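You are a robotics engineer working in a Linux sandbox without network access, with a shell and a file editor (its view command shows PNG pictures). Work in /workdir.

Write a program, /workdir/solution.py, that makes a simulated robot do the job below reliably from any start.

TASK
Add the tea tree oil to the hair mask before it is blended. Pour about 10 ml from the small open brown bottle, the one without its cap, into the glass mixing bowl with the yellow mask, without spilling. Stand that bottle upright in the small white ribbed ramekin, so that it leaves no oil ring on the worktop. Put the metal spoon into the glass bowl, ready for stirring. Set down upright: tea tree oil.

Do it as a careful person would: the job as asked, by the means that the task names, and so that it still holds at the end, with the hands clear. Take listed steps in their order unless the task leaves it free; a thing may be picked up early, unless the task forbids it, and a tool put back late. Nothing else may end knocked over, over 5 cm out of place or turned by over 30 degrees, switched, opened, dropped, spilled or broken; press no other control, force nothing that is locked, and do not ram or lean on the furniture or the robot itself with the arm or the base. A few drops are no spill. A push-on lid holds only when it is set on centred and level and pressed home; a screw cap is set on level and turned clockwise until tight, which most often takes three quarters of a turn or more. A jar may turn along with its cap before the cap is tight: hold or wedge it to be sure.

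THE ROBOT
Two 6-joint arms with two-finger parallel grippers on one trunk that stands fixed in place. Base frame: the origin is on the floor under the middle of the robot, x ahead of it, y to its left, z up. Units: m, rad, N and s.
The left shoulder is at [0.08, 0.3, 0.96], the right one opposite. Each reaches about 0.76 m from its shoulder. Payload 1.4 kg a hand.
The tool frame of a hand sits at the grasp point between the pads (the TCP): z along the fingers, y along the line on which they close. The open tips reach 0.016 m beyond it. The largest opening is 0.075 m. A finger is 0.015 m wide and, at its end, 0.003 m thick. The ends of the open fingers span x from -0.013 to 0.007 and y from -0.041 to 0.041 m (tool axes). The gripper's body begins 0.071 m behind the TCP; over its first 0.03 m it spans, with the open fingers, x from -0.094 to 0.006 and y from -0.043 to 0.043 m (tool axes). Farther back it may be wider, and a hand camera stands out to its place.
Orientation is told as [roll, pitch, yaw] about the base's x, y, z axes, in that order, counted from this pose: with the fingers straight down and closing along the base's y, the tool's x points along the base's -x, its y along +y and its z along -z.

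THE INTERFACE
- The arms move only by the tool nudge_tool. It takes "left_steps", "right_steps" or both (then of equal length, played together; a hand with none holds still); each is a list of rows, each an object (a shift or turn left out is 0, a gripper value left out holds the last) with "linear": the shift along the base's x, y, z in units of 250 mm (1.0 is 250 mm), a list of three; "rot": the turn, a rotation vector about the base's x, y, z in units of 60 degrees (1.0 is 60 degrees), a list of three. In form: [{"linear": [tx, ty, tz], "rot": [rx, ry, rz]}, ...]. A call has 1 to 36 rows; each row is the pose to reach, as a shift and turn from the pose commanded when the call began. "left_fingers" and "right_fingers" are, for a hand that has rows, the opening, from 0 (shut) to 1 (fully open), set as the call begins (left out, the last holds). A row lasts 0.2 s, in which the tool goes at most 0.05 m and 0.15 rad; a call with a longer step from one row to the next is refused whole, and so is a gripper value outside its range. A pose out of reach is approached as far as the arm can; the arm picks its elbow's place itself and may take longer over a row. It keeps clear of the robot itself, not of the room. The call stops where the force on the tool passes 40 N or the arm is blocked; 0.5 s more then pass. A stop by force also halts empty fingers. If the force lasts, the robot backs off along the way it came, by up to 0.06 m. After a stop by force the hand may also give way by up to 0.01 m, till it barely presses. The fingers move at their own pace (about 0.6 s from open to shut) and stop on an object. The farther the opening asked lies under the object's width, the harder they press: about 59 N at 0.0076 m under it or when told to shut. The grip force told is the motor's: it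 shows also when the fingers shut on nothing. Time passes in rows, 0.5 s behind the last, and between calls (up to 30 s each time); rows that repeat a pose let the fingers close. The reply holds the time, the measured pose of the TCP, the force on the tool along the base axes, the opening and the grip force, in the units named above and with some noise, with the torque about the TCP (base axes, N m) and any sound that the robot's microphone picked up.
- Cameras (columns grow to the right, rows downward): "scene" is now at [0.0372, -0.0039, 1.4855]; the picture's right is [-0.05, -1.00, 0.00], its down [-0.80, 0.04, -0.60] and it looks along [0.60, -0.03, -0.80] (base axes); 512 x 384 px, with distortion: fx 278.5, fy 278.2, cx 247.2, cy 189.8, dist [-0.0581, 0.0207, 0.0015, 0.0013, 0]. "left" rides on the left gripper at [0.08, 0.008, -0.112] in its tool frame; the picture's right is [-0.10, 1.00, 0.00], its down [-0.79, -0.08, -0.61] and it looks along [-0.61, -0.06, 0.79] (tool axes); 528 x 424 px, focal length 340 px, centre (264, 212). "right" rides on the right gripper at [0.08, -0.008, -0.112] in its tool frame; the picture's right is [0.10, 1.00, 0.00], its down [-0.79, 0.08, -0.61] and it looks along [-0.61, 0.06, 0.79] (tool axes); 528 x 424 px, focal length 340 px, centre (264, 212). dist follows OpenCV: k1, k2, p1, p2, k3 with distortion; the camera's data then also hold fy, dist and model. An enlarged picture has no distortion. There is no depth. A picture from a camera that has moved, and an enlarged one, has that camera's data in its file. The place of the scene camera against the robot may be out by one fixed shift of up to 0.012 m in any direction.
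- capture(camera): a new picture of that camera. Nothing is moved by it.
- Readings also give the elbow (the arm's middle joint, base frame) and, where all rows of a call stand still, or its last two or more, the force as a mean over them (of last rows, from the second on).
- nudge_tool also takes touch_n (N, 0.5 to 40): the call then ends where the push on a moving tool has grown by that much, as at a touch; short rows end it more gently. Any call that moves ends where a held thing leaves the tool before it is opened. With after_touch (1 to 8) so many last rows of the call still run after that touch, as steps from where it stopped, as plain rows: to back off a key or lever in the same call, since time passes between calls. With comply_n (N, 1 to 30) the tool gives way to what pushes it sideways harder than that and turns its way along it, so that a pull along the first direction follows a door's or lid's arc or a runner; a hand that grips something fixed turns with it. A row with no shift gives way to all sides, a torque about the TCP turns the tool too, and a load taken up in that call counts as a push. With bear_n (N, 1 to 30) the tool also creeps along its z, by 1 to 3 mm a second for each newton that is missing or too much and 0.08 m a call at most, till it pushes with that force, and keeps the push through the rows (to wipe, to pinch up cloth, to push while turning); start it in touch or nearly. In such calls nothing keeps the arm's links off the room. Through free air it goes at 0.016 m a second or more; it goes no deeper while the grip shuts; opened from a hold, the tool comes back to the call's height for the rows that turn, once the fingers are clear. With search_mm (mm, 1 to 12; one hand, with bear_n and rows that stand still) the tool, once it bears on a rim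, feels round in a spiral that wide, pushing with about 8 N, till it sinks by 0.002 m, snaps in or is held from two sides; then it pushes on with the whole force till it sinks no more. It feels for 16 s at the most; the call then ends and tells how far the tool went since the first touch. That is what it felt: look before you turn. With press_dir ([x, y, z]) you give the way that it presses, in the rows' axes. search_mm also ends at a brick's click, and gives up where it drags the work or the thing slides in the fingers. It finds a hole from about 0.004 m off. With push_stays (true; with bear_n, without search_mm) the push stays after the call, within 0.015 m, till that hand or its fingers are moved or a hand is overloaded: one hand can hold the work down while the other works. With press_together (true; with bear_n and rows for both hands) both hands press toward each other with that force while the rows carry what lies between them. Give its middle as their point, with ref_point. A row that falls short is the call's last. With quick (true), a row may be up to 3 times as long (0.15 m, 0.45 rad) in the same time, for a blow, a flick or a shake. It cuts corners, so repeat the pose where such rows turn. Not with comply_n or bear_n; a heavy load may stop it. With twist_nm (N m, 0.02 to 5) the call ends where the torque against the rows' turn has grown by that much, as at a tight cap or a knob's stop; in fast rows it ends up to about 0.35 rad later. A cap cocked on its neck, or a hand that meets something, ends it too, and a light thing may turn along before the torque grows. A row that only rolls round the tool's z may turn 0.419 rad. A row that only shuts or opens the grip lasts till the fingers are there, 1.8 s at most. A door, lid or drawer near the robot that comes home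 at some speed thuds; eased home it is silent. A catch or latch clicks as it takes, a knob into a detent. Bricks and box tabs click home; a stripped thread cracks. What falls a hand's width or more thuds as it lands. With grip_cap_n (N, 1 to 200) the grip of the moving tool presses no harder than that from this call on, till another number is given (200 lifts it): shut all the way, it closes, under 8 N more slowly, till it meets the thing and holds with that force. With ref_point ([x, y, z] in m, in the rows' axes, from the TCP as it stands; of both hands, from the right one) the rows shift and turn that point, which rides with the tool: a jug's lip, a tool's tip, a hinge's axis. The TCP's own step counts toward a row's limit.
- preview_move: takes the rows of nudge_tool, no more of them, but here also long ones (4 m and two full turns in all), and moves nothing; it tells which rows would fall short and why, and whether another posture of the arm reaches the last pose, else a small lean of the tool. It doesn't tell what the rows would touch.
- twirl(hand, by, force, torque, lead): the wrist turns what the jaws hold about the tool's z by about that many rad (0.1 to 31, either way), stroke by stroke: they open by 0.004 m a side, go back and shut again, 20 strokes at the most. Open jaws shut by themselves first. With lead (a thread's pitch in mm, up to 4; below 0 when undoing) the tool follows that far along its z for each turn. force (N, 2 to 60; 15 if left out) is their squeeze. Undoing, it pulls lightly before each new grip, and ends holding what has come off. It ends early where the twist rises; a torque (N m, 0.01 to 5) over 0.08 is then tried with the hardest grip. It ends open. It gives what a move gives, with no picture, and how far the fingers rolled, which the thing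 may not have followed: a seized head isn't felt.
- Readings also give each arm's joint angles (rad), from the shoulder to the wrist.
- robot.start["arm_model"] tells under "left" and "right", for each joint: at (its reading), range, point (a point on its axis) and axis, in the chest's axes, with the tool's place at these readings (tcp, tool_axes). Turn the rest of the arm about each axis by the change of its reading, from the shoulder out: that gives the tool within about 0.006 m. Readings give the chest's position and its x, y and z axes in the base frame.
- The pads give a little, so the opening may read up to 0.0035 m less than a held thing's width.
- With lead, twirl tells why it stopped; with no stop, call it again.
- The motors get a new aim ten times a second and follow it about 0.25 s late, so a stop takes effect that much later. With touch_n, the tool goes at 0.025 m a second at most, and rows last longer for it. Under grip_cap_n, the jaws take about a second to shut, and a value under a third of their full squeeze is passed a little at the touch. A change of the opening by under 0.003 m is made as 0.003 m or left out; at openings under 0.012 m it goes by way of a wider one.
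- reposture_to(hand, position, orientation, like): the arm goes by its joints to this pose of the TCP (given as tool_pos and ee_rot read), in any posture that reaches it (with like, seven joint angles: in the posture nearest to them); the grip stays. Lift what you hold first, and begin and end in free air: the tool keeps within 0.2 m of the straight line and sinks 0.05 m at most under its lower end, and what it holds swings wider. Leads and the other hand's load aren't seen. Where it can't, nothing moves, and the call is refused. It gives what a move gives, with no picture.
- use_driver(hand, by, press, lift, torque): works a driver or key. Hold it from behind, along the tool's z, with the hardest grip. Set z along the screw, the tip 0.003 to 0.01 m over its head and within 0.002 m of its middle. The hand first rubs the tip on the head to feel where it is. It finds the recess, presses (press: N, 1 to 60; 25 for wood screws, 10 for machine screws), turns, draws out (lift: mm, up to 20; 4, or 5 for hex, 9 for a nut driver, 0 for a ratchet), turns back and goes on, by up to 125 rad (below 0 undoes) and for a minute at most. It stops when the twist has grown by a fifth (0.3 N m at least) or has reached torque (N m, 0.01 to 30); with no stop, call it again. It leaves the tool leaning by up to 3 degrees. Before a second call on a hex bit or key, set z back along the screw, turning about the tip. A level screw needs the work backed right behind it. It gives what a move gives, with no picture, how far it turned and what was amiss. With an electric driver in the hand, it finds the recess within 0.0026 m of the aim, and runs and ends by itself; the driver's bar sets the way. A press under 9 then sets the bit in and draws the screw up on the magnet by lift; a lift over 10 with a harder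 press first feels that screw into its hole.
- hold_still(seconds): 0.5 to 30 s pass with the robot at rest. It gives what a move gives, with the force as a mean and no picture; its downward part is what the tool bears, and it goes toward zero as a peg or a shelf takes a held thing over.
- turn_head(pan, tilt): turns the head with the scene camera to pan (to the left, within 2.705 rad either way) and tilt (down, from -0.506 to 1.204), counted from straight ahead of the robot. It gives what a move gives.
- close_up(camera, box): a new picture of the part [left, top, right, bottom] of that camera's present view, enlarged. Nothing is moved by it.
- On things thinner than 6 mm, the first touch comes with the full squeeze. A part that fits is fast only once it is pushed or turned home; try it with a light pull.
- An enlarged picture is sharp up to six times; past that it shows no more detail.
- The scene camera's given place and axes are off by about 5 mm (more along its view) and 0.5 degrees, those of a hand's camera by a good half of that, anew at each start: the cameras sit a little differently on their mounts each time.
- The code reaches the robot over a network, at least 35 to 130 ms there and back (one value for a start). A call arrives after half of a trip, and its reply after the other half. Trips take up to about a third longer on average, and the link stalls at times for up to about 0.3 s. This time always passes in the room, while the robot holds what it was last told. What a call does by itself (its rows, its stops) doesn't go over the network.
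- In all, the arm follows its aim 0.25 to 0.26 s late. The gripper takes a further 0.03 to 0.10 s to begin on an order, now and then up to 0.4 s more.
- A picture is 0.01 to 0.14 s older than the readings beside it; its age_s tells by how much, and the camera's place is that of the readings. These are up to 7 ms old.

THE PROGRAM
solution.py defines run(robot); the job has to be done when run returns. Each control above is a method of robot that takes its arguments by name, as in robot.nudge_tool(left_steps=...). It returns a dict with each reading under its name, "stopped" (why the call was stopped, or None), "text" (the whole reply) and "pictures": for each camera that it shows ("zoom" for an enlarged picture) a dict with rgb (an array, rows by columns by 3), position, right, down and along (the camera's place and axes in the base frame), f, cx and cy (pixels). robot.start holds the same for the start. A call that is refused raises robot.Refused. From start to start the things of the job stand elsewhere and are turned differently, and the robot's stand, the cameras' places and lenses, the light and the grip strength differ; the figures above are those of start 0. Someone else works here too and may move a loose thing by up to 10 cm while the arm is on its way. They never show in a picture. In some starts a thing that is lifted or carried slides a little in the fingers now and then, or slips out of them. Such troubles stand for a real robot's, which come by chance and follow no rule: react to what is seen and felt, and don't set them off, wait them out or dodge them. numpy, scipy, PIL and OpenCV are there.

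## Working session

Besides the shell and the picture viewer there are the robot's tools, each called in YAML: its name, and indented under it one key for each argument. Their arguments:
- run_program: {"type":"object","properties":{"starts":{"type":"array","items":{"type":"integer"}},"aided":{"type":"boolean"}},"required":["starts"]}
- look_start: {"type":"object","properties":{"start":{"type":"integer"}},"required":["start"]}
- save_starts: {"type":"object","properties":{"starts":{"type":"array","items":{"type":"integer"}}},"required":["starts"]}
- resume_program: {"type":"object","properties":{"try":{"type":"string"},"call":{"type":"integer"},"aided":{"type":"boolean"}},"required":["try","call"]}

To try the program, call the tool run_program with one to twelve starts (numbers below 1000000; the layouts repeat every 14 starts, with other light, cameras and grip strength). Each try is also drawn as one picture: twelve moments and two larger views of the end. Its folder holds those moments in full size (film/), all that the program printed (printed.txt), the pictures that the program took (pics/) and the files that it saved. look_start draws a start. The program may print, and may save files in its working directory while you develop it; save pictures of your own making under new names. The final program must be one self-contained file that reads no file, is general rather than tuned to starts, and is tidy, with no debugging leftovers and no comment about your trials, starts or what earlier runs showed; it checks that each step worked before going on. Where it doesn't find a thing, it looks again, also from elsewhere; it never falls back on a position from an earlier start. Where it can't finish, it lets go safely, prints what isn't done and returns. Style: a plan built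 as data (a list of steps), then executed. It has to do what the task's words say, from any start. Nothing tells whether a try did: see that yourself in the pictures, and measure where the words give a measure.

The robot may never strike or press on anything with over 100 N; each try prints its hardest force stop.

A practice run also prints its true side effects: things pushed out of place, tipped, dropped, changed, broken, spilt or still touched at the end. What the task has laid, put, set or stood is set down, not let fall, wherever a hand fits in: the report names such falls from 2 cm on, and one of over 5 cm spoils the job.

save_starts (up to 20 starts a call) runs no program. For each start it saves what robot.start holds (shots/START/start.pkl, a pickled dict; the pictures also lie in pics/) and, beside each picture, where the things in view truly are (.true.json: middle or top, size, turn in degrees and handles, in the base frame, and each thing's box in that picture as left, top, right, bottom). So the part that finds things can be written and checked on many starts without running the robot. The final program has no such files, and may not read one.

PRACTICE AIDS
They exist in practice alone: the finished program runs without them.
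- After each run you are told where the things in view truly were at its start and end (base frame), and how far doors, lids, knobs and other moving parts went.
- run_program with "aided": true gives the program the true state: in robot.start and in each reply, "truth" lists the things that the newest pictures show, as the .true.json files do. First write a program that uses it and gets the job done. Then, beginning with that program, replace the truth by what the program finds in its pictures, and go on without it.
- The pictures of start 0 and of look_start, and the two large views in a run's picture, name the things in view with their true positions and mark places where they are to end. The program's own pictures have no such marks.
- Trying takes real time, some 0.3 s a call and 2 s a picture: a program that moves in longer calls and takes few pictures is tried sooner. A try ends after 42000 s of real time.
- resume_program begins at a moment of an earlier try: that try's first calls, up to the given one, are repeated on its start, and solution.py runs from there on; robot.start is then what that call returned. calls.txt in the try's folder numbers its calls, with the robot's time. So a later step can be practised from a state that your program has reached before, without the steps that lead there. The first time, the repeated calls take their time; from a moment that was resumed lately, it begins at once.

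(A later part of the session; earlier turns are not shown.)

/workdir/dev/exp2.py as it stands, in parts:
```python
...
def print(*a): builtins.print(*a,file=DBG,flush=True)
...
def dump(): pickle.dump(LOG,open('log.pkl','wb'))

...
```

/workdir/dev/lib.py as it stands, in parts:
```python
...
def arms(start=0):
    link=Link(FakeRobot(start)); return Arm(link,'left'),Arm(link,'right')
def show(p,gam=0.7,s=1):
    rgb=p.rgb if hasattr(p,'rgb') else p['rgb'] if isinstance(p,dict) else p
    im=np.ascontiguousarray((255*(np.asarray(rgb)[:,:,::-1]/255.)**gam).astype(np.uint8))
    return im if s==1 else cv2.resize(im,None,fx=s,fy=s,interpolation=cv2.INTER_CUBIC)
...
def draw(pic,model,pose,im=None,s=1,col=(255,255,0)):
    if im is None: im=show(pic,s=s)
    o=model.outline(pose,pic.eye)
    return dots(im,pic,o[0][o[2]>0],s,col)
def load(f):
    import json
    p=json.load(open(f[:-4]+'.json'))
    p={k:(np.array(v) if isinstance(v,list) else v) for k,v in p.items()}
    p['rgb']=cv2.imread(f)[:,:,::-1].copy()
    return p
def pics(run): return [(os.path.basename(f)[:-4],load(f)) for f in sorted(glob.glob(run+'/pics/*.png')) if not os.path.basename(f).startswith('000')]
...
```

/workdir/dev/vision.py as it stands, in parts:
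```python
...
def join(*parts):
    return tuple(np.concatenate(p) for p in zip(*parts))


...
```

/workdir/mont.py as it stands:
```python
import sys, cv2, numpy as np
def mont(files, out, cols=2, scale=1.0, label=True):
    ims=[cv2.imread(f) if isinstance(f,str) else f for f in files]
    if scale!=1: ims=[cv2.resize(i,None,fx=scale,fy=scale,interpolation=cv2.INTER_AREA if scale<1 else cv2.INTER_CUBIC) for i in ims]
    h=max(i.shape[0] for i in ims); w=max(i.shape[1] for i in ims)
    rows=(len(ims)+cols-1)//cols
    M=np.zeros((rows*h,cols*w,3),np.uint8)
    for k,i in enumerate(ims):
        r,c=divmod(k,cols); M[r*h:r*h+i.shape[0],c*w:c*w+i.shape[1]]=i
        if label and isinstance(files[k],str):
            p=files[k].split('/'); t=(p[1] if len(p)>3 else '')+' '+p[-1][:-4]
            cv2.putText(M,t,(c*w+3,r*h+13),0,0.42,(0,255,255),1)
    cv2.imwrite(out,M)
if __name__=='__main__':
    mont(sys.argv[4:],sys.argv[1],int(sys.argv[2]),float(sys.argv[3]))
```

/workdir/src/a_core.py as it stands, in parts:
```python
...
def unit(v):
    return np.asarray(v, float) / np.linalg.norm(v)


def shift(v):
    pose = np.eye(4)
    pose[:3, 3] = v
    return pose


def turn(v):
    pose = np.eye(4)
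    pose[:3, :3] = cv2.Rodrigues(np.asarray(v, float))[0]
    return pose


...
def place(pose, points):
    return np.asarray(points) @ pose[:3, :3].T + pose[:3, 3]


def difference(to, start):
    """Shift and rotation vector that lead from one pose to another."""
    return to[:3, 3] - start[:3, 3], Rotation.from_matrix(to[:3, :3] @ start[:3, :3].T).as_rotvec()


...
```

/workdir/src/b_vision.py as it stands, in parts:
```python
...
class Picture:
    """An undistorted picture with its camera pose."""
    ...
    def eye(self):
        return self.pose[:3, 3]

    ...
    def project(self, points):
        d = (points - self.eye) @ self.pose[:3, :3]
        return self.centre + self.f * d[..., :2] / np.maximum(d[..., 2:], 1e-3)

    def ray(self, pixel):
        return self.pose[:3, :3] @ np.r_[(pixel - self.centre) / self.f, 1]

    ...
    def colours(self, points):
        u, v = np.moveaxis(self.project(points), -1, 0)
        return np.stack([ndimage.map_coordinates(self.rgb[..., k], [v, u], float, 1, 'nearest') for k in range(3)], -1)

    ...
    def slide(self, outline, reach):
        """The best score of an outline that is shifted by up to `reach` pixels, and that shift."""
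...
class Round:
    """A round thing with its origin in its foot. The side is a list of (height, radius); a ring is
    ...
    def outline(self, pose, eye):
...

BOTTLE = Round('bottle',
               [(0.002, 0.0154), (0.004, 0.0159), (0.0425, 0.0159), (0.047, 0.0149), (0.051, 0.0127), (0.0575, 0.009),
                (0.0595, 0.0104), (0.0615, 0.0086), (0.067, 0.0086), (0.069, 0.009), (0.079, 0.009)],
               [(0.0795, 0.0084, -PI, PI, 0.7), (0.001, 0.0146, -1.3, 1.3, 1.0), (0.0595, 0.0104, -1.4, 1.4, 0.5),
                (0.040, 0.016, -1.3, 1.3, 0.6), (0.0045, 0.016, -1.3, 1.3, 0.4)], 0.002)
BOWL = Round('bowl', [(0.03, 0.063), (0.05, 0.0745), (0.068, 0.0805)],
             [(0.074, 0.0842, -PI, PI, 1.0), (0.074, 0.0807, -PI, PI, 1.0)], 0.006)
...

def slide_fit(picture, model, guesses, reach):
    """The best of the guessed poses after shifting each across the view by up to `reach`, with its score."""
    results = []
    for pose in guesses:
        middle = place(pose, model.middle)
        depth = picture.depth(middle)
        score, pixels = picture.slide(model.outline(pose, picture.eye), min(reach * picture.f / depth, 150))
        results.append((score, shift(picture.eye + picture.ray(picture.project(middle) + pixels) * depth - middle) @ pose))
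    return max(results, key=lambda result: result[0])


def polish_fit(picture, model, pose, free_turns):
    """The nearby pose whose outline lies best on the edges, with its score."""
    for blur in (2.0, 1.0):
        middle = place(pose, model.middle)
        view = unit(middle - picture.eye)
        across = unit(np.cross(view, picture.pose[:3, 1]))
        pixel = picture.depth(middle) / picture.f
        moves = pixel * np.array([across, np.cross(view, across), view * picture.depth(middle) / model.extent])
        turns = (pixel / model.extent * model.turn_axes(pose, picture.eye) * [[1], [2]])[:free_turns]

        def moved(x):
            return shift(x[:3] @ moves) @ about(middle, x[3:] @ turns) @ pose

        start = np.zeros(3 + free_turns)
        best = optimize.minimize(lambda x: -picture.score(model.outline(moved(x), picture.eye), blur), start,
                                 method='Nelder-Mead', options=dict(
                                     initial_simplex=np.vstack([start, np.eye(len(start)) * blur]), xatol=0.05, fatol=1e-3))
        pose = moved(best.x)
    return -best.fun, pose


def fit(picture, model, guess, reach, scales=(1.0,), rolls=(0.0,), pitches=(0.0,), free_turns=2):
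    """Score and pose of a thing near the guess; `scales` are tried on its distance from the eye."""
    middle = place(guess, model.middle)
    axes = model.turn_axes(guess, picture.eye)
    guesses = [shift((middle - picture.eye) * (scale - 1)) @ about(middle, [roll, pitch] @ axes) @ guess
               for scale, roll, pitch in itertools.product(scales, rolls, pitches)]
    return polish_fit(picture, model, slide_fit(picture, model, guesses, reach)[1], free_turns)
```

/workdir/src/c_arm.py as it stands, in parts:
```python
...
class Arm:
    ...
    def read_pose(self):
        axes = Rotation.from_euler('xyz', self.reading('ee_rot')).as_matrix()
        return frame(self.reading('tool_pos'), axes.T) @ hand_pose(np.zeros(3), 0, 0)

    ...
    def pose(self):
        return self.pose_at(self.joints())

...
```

```bash
cd /workdir; python3 - <<'E'
s=open('src/b_vision.py').read()
a=s.index("BOTTLE = Round("); b=s.index("BOWL = Round(")
s=s[:a]+'''BOTTLE = Round('bottle',
               [(0.003, 0.016), (0.006, 0.0162), (0.043, 0.0162), (0.047, 0.0151), (0.051, 0.0127), (0.058, 0.0096),
                (0.060, 0.0107), (0.0622, 0.0091), (0.068, 0.0091), (0.070, 0.0094), (0.079, 0.0092)],
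               [(0.0798, 0.0085, -PI, PI, 0.7), (0.0004, 0.0143, -1.3, 1.3, 1.0), (0.0598, 0.0107, -1.4, 1.4, 0.5),
                (0.0408, 0.0164, -1.3, 1.3, 0.8), (0.0059, 0.0164, -1.3, 1.3, 0.6)], 0.002)
'''+s[b:]
a=s.index("def slide_fit("); b=s.index("def polish_fit(")
s=s[:a]+'''def slide_fit(picture, model, pose, reach):
    """Score and pose after the best shift across the view by up to `reach`."""
    middle = place(pose, model.middle)
    depth = picture.depth(middle)
    score, pixels = picture.slide(model.outline(pose, picture.eye), min(reach * picture.f / max(depth, 0.02), 150))
    return score, shift(picture.eye + picture.ray(picture.project(middle) + pixels) * depth - middle) @ pose


def ranked(results):
    return sorted(results, key=lambda result: -result[0])


'''+s[b:]
s=s.replace("    return polish_fit(picture, model, slide_fit(picture, model, guesses, reach)[1], free_turns)",
"    rough = ranked(slide_fit(picture, model, pose, reach) for pose in guesses)\n    return ranked(polish_fit(picture, model, pose, free_turns) for _, pose in rough[:3])[0]")
open('src/b_vision.py','w').write(s)
E
cat > dev/u11.py <<'E'
from lib import *
def gauges(run,start):
    log=pickle.load(open(run+'/log.pkl','rb'))
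    L,R=arms(start)
    out=[];last=None;tag=None
    for c,k,r in log:
        if c=='mark':
            tag=k; held=r['held']; L.offsets=r['off']
            if k[0]=='g':
                pic=Picture(last,L.pose()@inv(L.read_pose()))
                s,p=fit(pic,BOTTLE,L.pose()@held,0.006,(0.96,0.98,1,1.02,1.04),(-2*DEG,0,2*DEG),free_turns=1)
                out.append((k,'L',pic,p,s))
            continue
        L.link.state.update(r)
        if c=='close_up':
            last=r['pictures']['zoom']
            if k['camera']=='right':
                pic=Picture(last)
                s,p=fit(pic,BOTTLE,L.pose()@held,0.03,np.arange(0.88,1.13,0.02),np.arange(-6,7,2)*DEG,free_turns=1)
                out.append((tag,'R',pic,p,s))
    return out
def front(pic,p):
    e=place(inv(p),pic.eye); f=unit([e[0],e[1],0]); a=np.cross(UP,f)
    z=np.arange(0.015,0.057,0.00025); r=np.interp(z,BOTTLE.z,BOTTLE.r)
    u=np.linspace(-0.9,0.9,110)
    P=z[:,None,None]*UP+r[:,None,None]*(u[:,None]*a+np.sqrt(1-u*u)[:,None]*f)
    return pic.colours(place(p,P))
if __name__=='__main__':
    G={}
    for s in (9,4,5,8):
        t=time.time()
        g=gauges('runs/010_start%d'%s,s); G[s]=[(t,c,front(pic,p),sc) for t,c,pic,p,sc in g]
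        print(s,['%.2f'%x[4] for x in g],time.time()-t)
    pickle.dump(G,open('tmp/G.pkl','wb'))
    ims=[]
    for s,g in G.items():
        for k in (0,1):
          for v in range(4):
            for t in range(3):
                F=g[4*t+v][2][::-1]
                l=np.log(cv2.GaussianBlur(F,(0,0),1.5)+5); c=2*l[...,1]-l[...,0]-l[...,2]
                ims.append(show(F,0.6) if k==0 else cv2.applyColorMap(np.clip((c+0.15)/0.6*255,0,255).astype(np.uint8),cv2.COLORMAP_JET))
    mont([np.pad(i,((1,1),(1,1),(0,0))) for i in ims],'tmp/a.png',12)
E
python3 dev/u11.py
```

```text
9 ['0.60', '0.65', '0.78', '0.78', '0.62', '0.66', '0.76', '0.78', '0.58', '0.66', '0.78', '0.77'] 4.393394947052002
4 ['0.76', '0.45', '0.61', '0.63', '0.74', '0.47', '0.61', '0.64', '0.71', '0.44', '0.60', '0.63'] 4.424412488937378
5 ['0.62', '0.49', '0.70', '0.80', '0.59', '0.44', '0.68', '0.80', '0.58', '0.42', '0.68', '0.80'] 4.592485189437866
8 ['0.74', '0.55', '0.68', '0.71', '0.71', '0.55', '0.69', '0.70', '0.70', '0.54', '0.70', '0.70'] 4.8444085121154785
```

View /workdir/tmp/a.png

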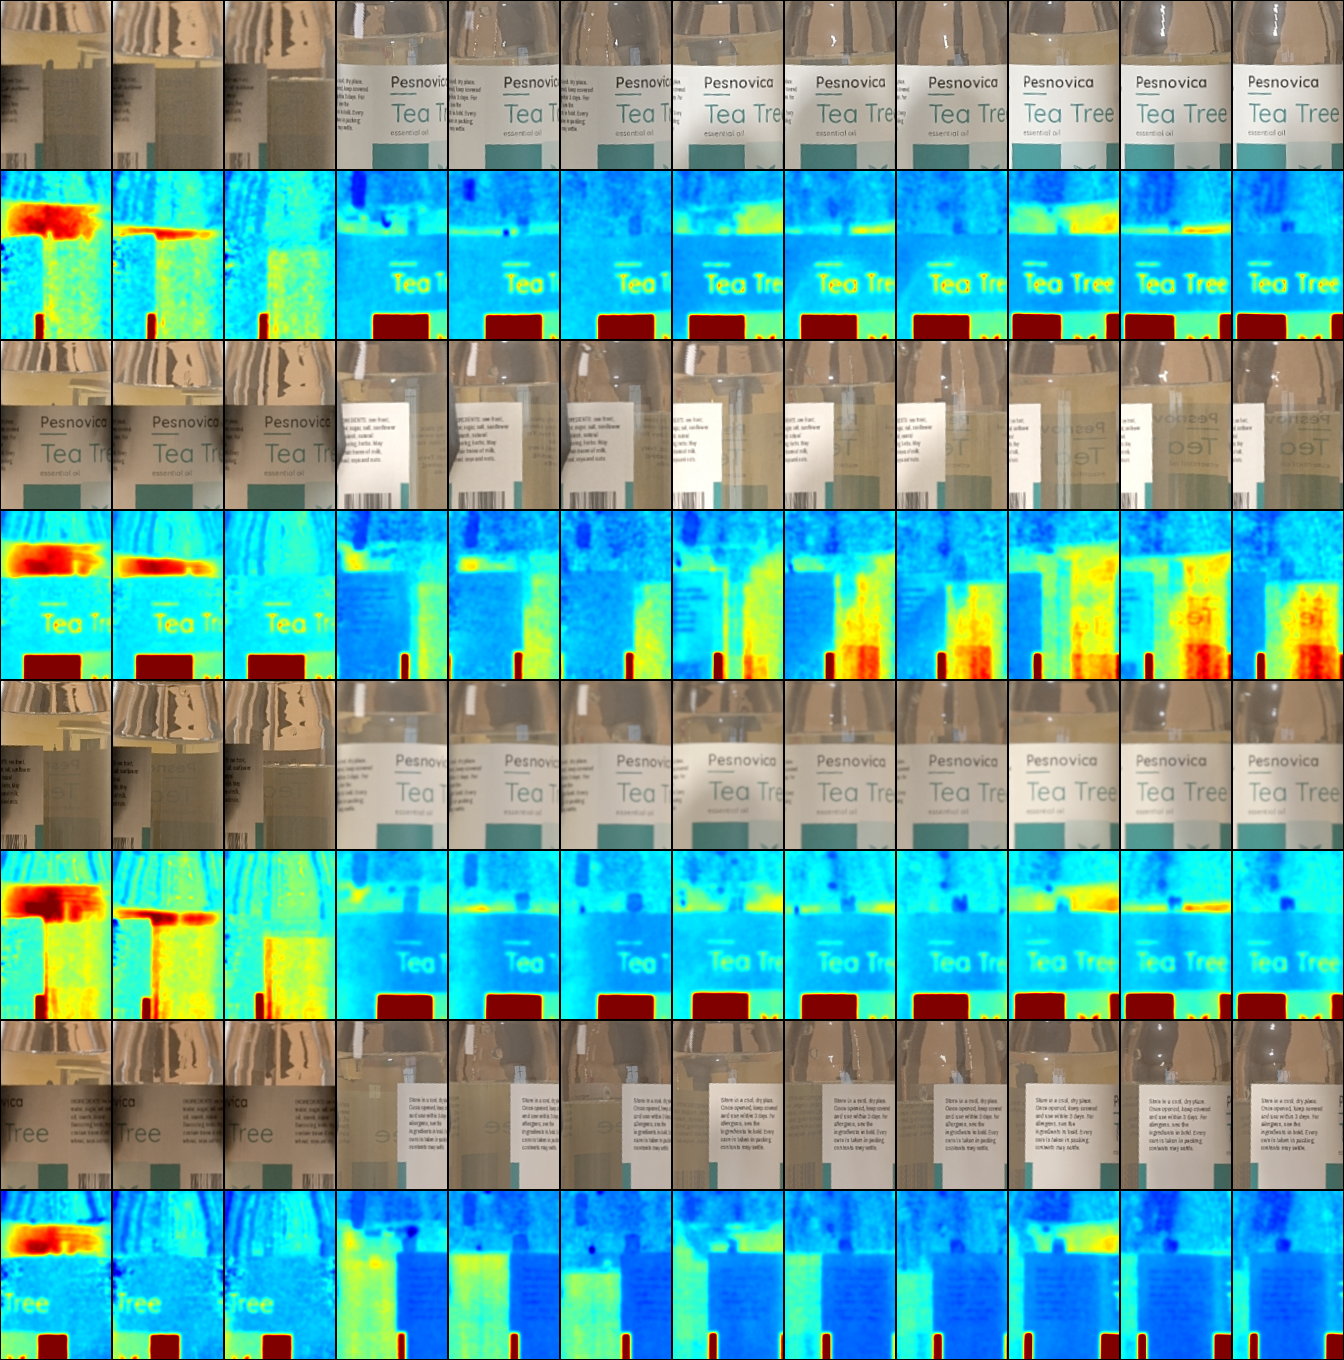

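```bash
cd /workdir; cat > dev/u12.py <<'E'
from lib import *
G=pickle.load(open('tmp/G.pkl','rb'))
z=np.arange(0.015,0.057,0.00025)
def level(F):
    l=np.log(ndimage.uniform_filter(F,(1,5,1))+5)
    steps=[]
    for c in (2*l[...,1]-l[...,0]-l[...,2], 1.5*(l[...,1]-l[...,2])):
        m=ndimage.uniform_filter(c,(12,15),mode='nearest')
        steps.append(m[:-12]-m[12:])
    S=np.minimum(*steps)
    i,j=np.unravel_index(S.argmax(),S.shape)
    p=S.max(1); far=np.abs(np.arange(len(p))-i)>12
    return z[i+6]*1000,S[i,j],p[far].max()
for s,g in G.items():
    for t in range(3):
        print(s,g[4*t][0],'  '.join('%.1f %.2f/%.2f'%level(g[4*t+v][2]) for v in range(4)))
E
python3 dev/u12.py
```

```text
9 g0 49.0 0.27/0.09  48.0 0.11/0.08  48.8 0.11/0.08  48.3 0.13/0.05
9 g78 42.8 0.23/0.11  44.0 0.07/0.06  44.5 0.12/0.05  44.0 0.15/0.03
9 g82 34.5 0.09/0.06  41.0 0.03/0.03  36.5 0.05/0.04  46.0 0.05/0.02
4 g0 48.8 0.26/0.09  47.3 0.18/0.06  48.3 0.09/0.08  48.3 0.13/0.08
4 g78 45.3 0.31/0.04  45.8 0.18/0.05  46.3 0.12/0.10  46.3 0.16/0.07
4 g82 41.0 0.05/0.04  38.8 0.08/0.06  38.8 0.14/0.07  38.5 0.13/0.06
5 g0 48.3 0.27/0.10  48.0 0.15/0.04  46.3 0.11/0.07  48.3 0.12/0.08
5 g78 41.8 0.29/0.08  44.3 0.08/0.06  44.5 0.12/0.04  44.5 0.15/0.04
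5 g82 35.5 0.11/0.11  48.3 0.06/0.03  41.8 0.05/0.04  47.3 0.05/0.03
8 g0 48.8 0.27/0.10  47.5 0.14/0.07  48.8 0.09/0.08  48.5 0.13/0.06
8 g78 35.3 0.07/0.06  41.3 0.12/0.05  41.0 0.08/0.04  46.8 0.04/0.02
8 g82 27.3 0.07/0.07  36.8 0.11/0.04  36.5 0.06/0.03  46.3 0.04/0.02
```

```bash
cd /workdir; cat > dev/u12.py <<'E'
from lib import *
G=pickle.load(open('tmp/G.pkl','rb'))
z=np.arange(0.015,0.057,0.00025)
def evidence(F):
    r,g,b=np.moveaxis(np.log(ndimage.uniform_filter(F,(3,9,1))+5),-1,0)
    green,blue=2*g-r-b,b-r
    green-=np.median(green[z>0.052]); blue-=np.median(blue[z>0.052])
    oil=np.where(blue<0.3,np.clip(green/0.06-1,-1,1),-1)
    body=np.cumsum(oil*(z<0.041)[:,None],0)
    body=ndimage.uniform_filter1d(body,9,1)
    return (np.maximum(body,0).sum(1)+np.cumsum(oil.sum(1)*(z>=0.041)))*0.25*0.26
def level(L):
    i=L.argmax(); far=np.abs(z-z[i])>0.003
    return z[i]*1000,L[i]-L[far].max()
for s,g in G.items():
    for t in range(3):
        E=[evidence(g[4*t+v][2]) for v in range(4)]
        print(s,g[4*t][0],'  '.join('%.1f %4.1f'%level(e) for e in E),' | %.1f %4.1f'%level(E[0]+E[1]+E[3]))
E
python3 dev/u12.py
```

```text
9 g0 49.0 54.5  43.8 14.3  46.0 15.3  48.5 50.8  | 48.5 98.2
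9 g78 43.0 55.7  42.5 11.5  43.0 13.9  43.3 46.6  | 43.0 112.6
9 g82 37.0 16.6  15.0  0.0  15.0  0.0  15.0  0.0  | 37.0 16.6
4 g0 49.0 62.7  45.0 10.0  44.0 16.9  48.0 36.7  | 48.5 86.3
4 g78 45.5 52.0  45.3 26.5  45.3 12.0  45.5 56.0  | 45.5 144.4
4 g82 15.0  0.0  38.8 13.2  38.8 20.7  38.8 30.9  | 38.8 44.1
5 g0 48.5 60.1  15.0  0.0  45.8 16.6  48.0 41.0  | 48.3 104.4
5 g78 42.3 46.7  43.5 18.6  15.0  0.0  43.8 27.6  | 43.3 69.6
5 g82 35.3 27.3  15.0  0.0  15.0  0.0  15.0  0.0  | 35.3 27.3
8 g0 48.8 67.0  46.0 19.2  46.5 18.5  48.5 34.1  | 48.5 96.9
8 g78 21.8 14.1  41.3 37.8  40.8 21.6  40.8  2.1  | 40.8 46.3
8 g82 21.5  9.9  37.3 21.3  36.3 10.5  36.5  1.5  | 36.8 22.8
```

```bash
cd /workdir; python3 - <<'E'
import sys; sys.path.insert(0,'dev')
from lib import *
ims=[]
for s in (9,4,5,8):
    log=pickle.load(open('runs/010_start%d/log.pkl'%s,'rb'))
    i=[n for n,(c,k,r) in enumerate(log) if c=='mark' and k=='t82'][0]
    ims+=[show(log[i-5][2]['pictures']['left'],0.6),show(log[i-3][2]['pictures']['zoom'],0.5)]
mont(ims[0::2]+ims[1::2],'tmp/a.png',4,0.75)
E
```

```text
(no output)
```

View /workdir/tmp/a.png

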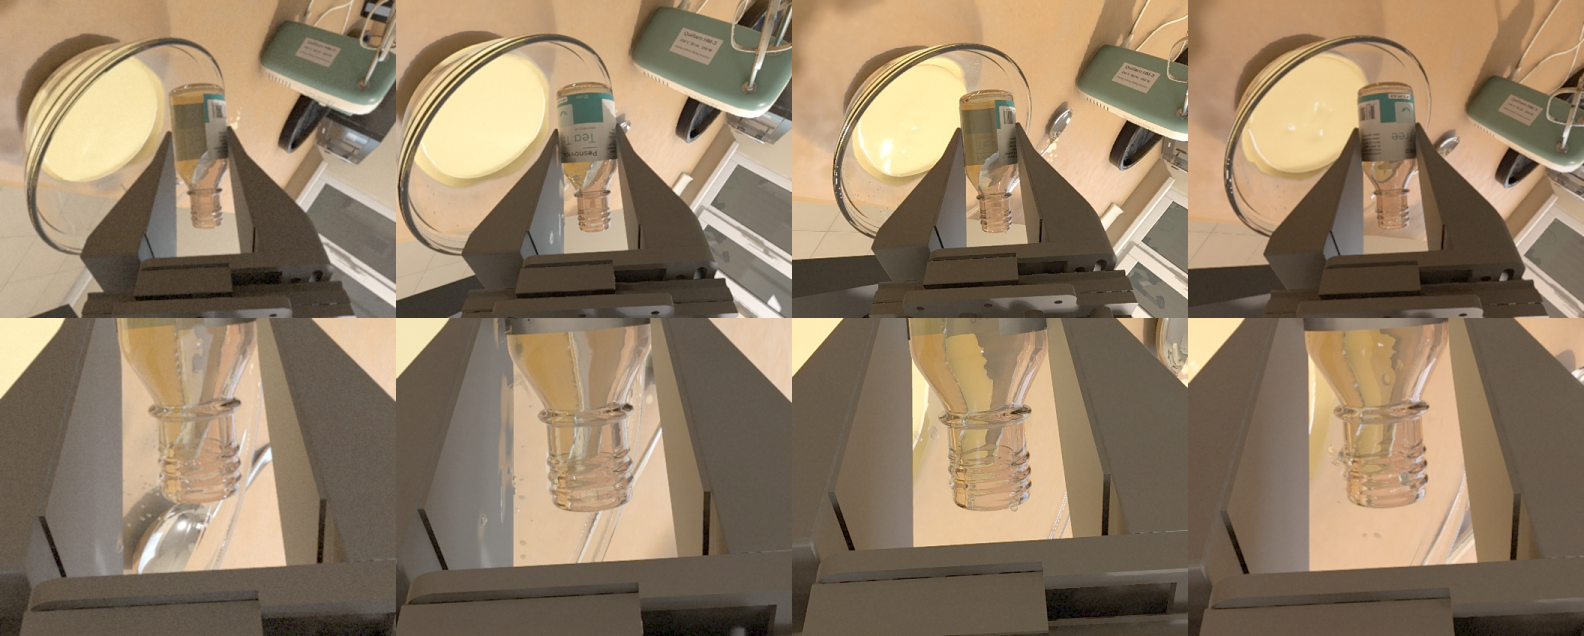

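```bash
cd /workdir; python3 - <<'E'
import sys; sys.path.insert(0,'dev')
from lib import *
ims=[]
for s in (9,4):
    log=pickle.load(open('runs/009_start%d/log.pkl'%s,'rb'))
    ims+=[show(r['pictures']['zoom'],0.8) for c,k,r in log if c=='close_up' and k['camera']=='right'][:4]
mont(ims[:6],'tmp/a.png',3,1)
E
```

```text
(no output)
```

View /workdir/tmp/a.png

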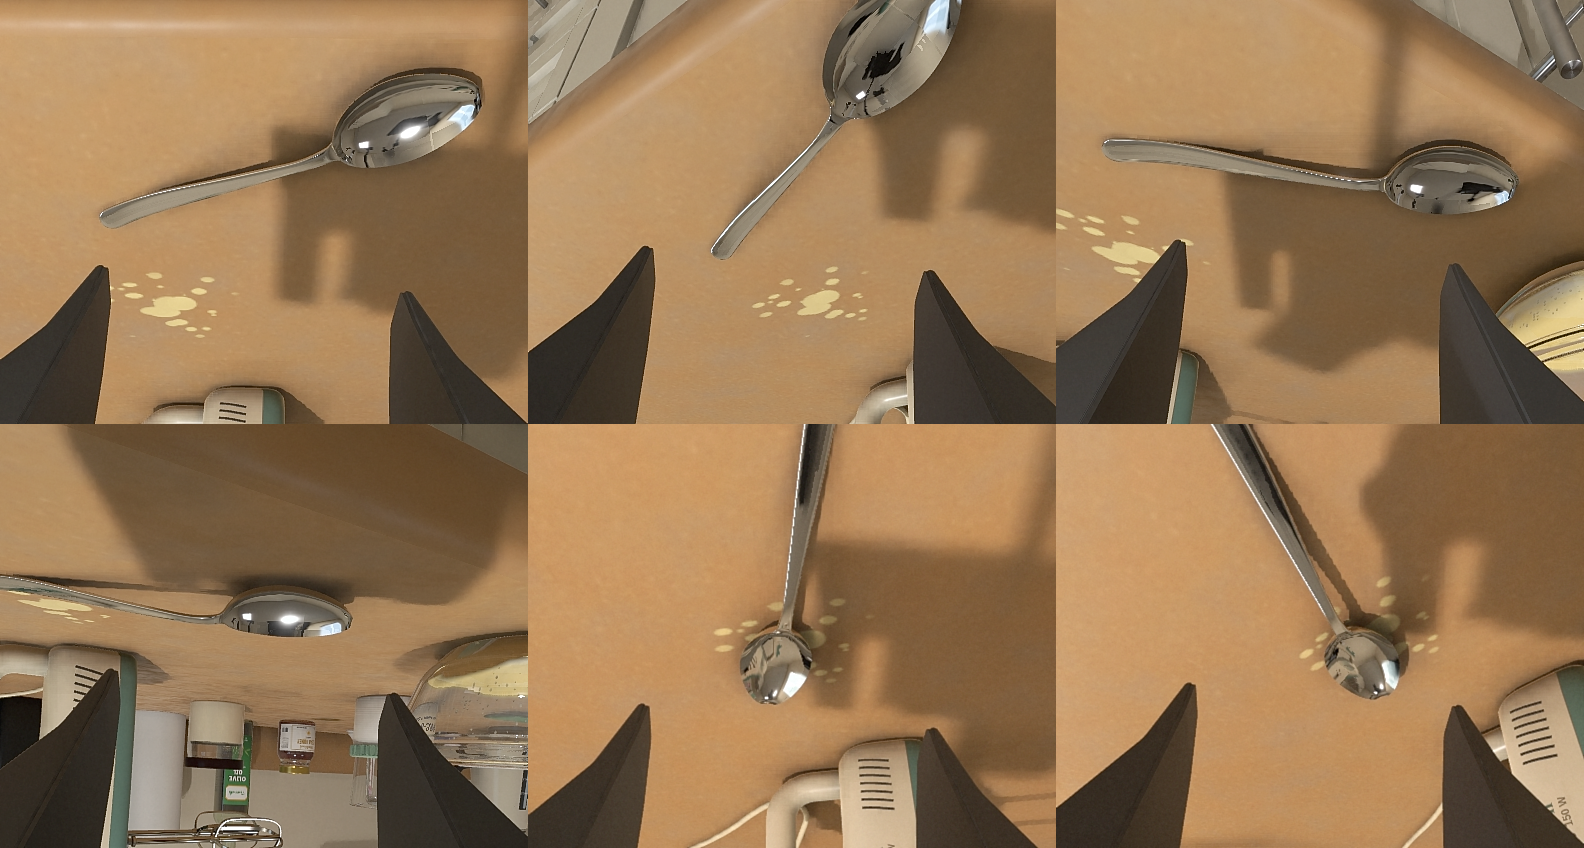

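```bash
cd /workdir; python3 - <<'E'
s=open('src/b_vision.py').read()
a=s.index("BOTTLE = Round(")
s=s[:a]+'''class Spoon:
    """A spoon with its origin on the worktop under its middle and x toward its head. Its edge is a
    list of (x, half width, height)."""

    def __init__(self, edge, spacing):
        self.name = 'spoon'
        edge = np.array(edge)
        ring = np.r_[edge, edge[::-1] * [1, -1, 1]]
        run = np.r_[0, np.cumsum(np.linalg.norm(np.diff(ring, axis=0), axis=1))]
        at = np.arange(spacing / 2, run[-1], spacing)
        before, self.surface, after = (np.transpose([np.interp(at + d, run, v) for v in ring.T]) for d in (-2e-3, 0, 2e-3))
        self.tangents = (after - before) / 4e-3
        self.weights = 1 + 2 * np.abs(self.tangents[:, 1])
        self.edge, self.middle, self.extent = edge, UP * 0.01, 0.09

    def spine(self, x):
        return np.array([x, 0, np.interp(x, self.edge[:, 0], self.edge[:, 2])])

    def outline(self, pose, eye):
        return place(pose, self.surface), self.tangents @ pose[:3, :3].T, self.weights

    def turn_axes(self, pose, eye):
        """The axes of its heading and of its pitch."""
        return np.array([pose[:3, 2], pose[:3, 1]])


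'''+s[a:]
open('src/b_vision.py','w').write(s)
E
cat > dev/u13.py <<'E'
from lib import *
S=np.array([-94.5,-93,-89,-75,-55,-30,-5,15,26,32,36,43,52,62,73,83,90,93.5,94.5])
w=np.array([0,3.5,6,6.3,5.7,4.6,3.4,2.8,3,4.5,10,15.5,18.7,19.5,17.8,13.5,8,3.5,0])
z=np.array([3,3,2.5,2,3.5,8,13,16.5,16,12.5,12,12,12,12,12,12,12,12,12.])
make=lambda w,z: Spoon(np.c_[S,w,z]/1000,0.003)
D=[]
def truth(t): return shift(np.r_[t['centre'][:2],0.9])@turn(UP*t['yaw']*DEG)
M=make(w,z)
for s in range(12):
    run='runs/006_start%d'%s; P=pics(run); T=pickle.load(open(run+'/truth.pkl','rb'))
    D.append(['S',Picture(P[7][1]),truth(T['spoon'])])
    if len(P)>12: D.append(['R',Picture(P[12][1]),truth(T['spoon'])])
for s in (9,4,5,8):
    for c,k,r in pickle.load(open('runs/009_start%d/log.pkl'%s,'rb')):
        if c in('close_up','capture') and k['camera']=='right':
            t=[t for t in r['truth'] if t['name']=='spoon']
            if t: D.append(['Z' if c=='close_up' else 'R',Picture(list(r['pictures'].values())[0]),truth(t[0])])
for d in D:
    d.append(d[2])
    s,d[2]=fit(d[1],M,d[2],0.035,(0.97,1) if d[0]=='S' else (0.85,0.9,0.95,1,1.05,1.1),np.arange(-6,7,2)*DEG,free_turns=1)
def refit(M):
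    R={}
    for d in D:
        s,d[2]=polish_fit(d[1],M,d[2],1 if d[0]=='S' else 2); R.setdefault(d[0],[]).append(s)
    print({k:'%.3f %.2f'%(np.mean(v),np.min(v)) for k,v in R.items()},flush=True)
tot=lambda M: np.mean([d[1].score(M.outline(d[2],d[1].eye),b) for d in D for b in (1.0,2.0)])
for it in range(4):
    refit(make(w,z))
    for k in range(1,len(S)-1):
        w[k]+=max((tot(make(w+np.eye(len(S))[k]*dx,z))-1e-4*abs(dx),dx) for dx in (-0.8,-0.3,0,0.3,0.8))[1]
    for grp in ([0,1,2],[3],[4],[5],[6],[7],[8],[9],[10,11],[12,13],[14,15],[16,17,18]):
        e=np.zeros(len(S)); e[grp]=1
        z+=e*max((tot(make(w,z+e*dx))-1e-4*abs(dx),dx) for dx in (-1.5,-0.5,0,0.5,1.5))[1]
    print(w,z)
M=make(w,z); refit(M)
ims=[draw(d[1],M,d[2]) for d in D if d[0]=='Z'][:6]
mont(ims,'tmp/a.png',3)
for d in D: print(d[0],'%.1f/%.1f'%(np.arcsin(d[2][2,0])/DEG,difference(d[2],d[3])[1][2]/DEG),end='; ')
E
timeout 570 python3 dev/u13.py
```

```text
{'S': '0.775 0.65', 'R': '0.652 0.51', 'Z': '0.428 0.00'}
[ 0.   3.5  6.   6.   5.7  4.6  3.1  2.5  3.3  4.5 10.  15.8 18.7 19.5 17.5 13.5  8.3  3.2  0. ] [ 3.   3.   2.5  2.5  3.5  8.  12.5 16.5 16.  12.5 12.  12.  12.  12.  12.  12.  12.  12.  12. ]
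{'S': '0.780 0.66', 'R': '0.657 0.51', 'Z': '0.435 0.00'}
[ 0.   3.5  6.   6.   5.7  4.6  3.1  2.5  3.3  4.5 10.  15.8 19.  19.5 17.5 13.5  8.3  3.2  0. ] [ 3.   3.   2.5  2.5  4.   8.  12.  16.  16.  12.5 12.  12.  11.5 11.5 12.5 12.5 12.  12.  12. ]
{'S': '0.785 0.68', 'R': '0.662 0.50', 'Z': '0.440 0.00'}
[ 0.   3.5  6.   6.   5.7  4.6  3.1  2.5  3.3  4.5 10.  15.8 19.  19.5 17.5 13.5  8.6  3.2  0. ] [ 3.   3.   2.5  2.5  4.   8.  12.  14.5 16.  12.5 12.  12.  11.5 11.5 12.5 12.5 12.  12.  12. ]
{'S': '0.786 0.68', 'R': '0.663 0.50', 'Z': '0.440 0.00'}
[ 0.   3.5  6.   6.   5.7  4.6  3.1  2.5  3.3  4.5 10.  15.8 19.  19.8 17.5 13.5  8.6  3.2  0. ] [ 3.   3.   2.5  2.5  4.   8.  12.  14.5 16.  12.5 12.  12.  11.5 11.5 12.5 12.5 12.  12.  12. ]
{'S': '0.787 0.69', 'R': '0.667 0.51', 'Z': '0.441 0.00'}
S 0.0/-0.1; R 1.8/1.3; S 0.0/-0.1; R 0.4/0.1; S 0.0/0.2; S 0.0/1.0; S 0.0/-0.6; S 0.0/-1.1; R -4.0/5.4; S 0.0/-1.0; R 0.7/3.7; S 0.0/0.7; R 0.2/-0.8; S 0.0/0.9; R 0.2/-3.5; S 0.0/-1.2; R 0.1/-0.1; S 0.0/-0.4; S 0.0/0.5; R 2.7/3.3; R -0.2/-0.2; Z -2.0/-1.7; R -0.6/-0.7; Z -0.7/-0.6; R -1.2/-1.2; Z -0.6/-0.5; Z -0.5/12.7; Z 0.0/-6.0; Z 0.0/-6.0; R -0.5/3.1; Z -1.8/3.6; R 2.2/4.9; Z -0.6/4.3; R 0.9/3.0; Z 0.3/3.5; Z 0.0/-6.0; Z 0.0/-6.0; R -7.3/4.8; Z -6.0/4.8; R -3.9/6.1; Z 1.3/7.7; R 5.5/5.0; Z -2.3/5.1; Z 0.0/-6.0; Z 0.0/-6.0; R -0.5/-3.0; Z -1.2/-3.4; R -1.2/-3.9; Z -1.0/-3.5; R 1.6/-5.9; Z -2.0/-3.1; Z 0.0/-6.0; Z 0.0/-6.0; 
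```

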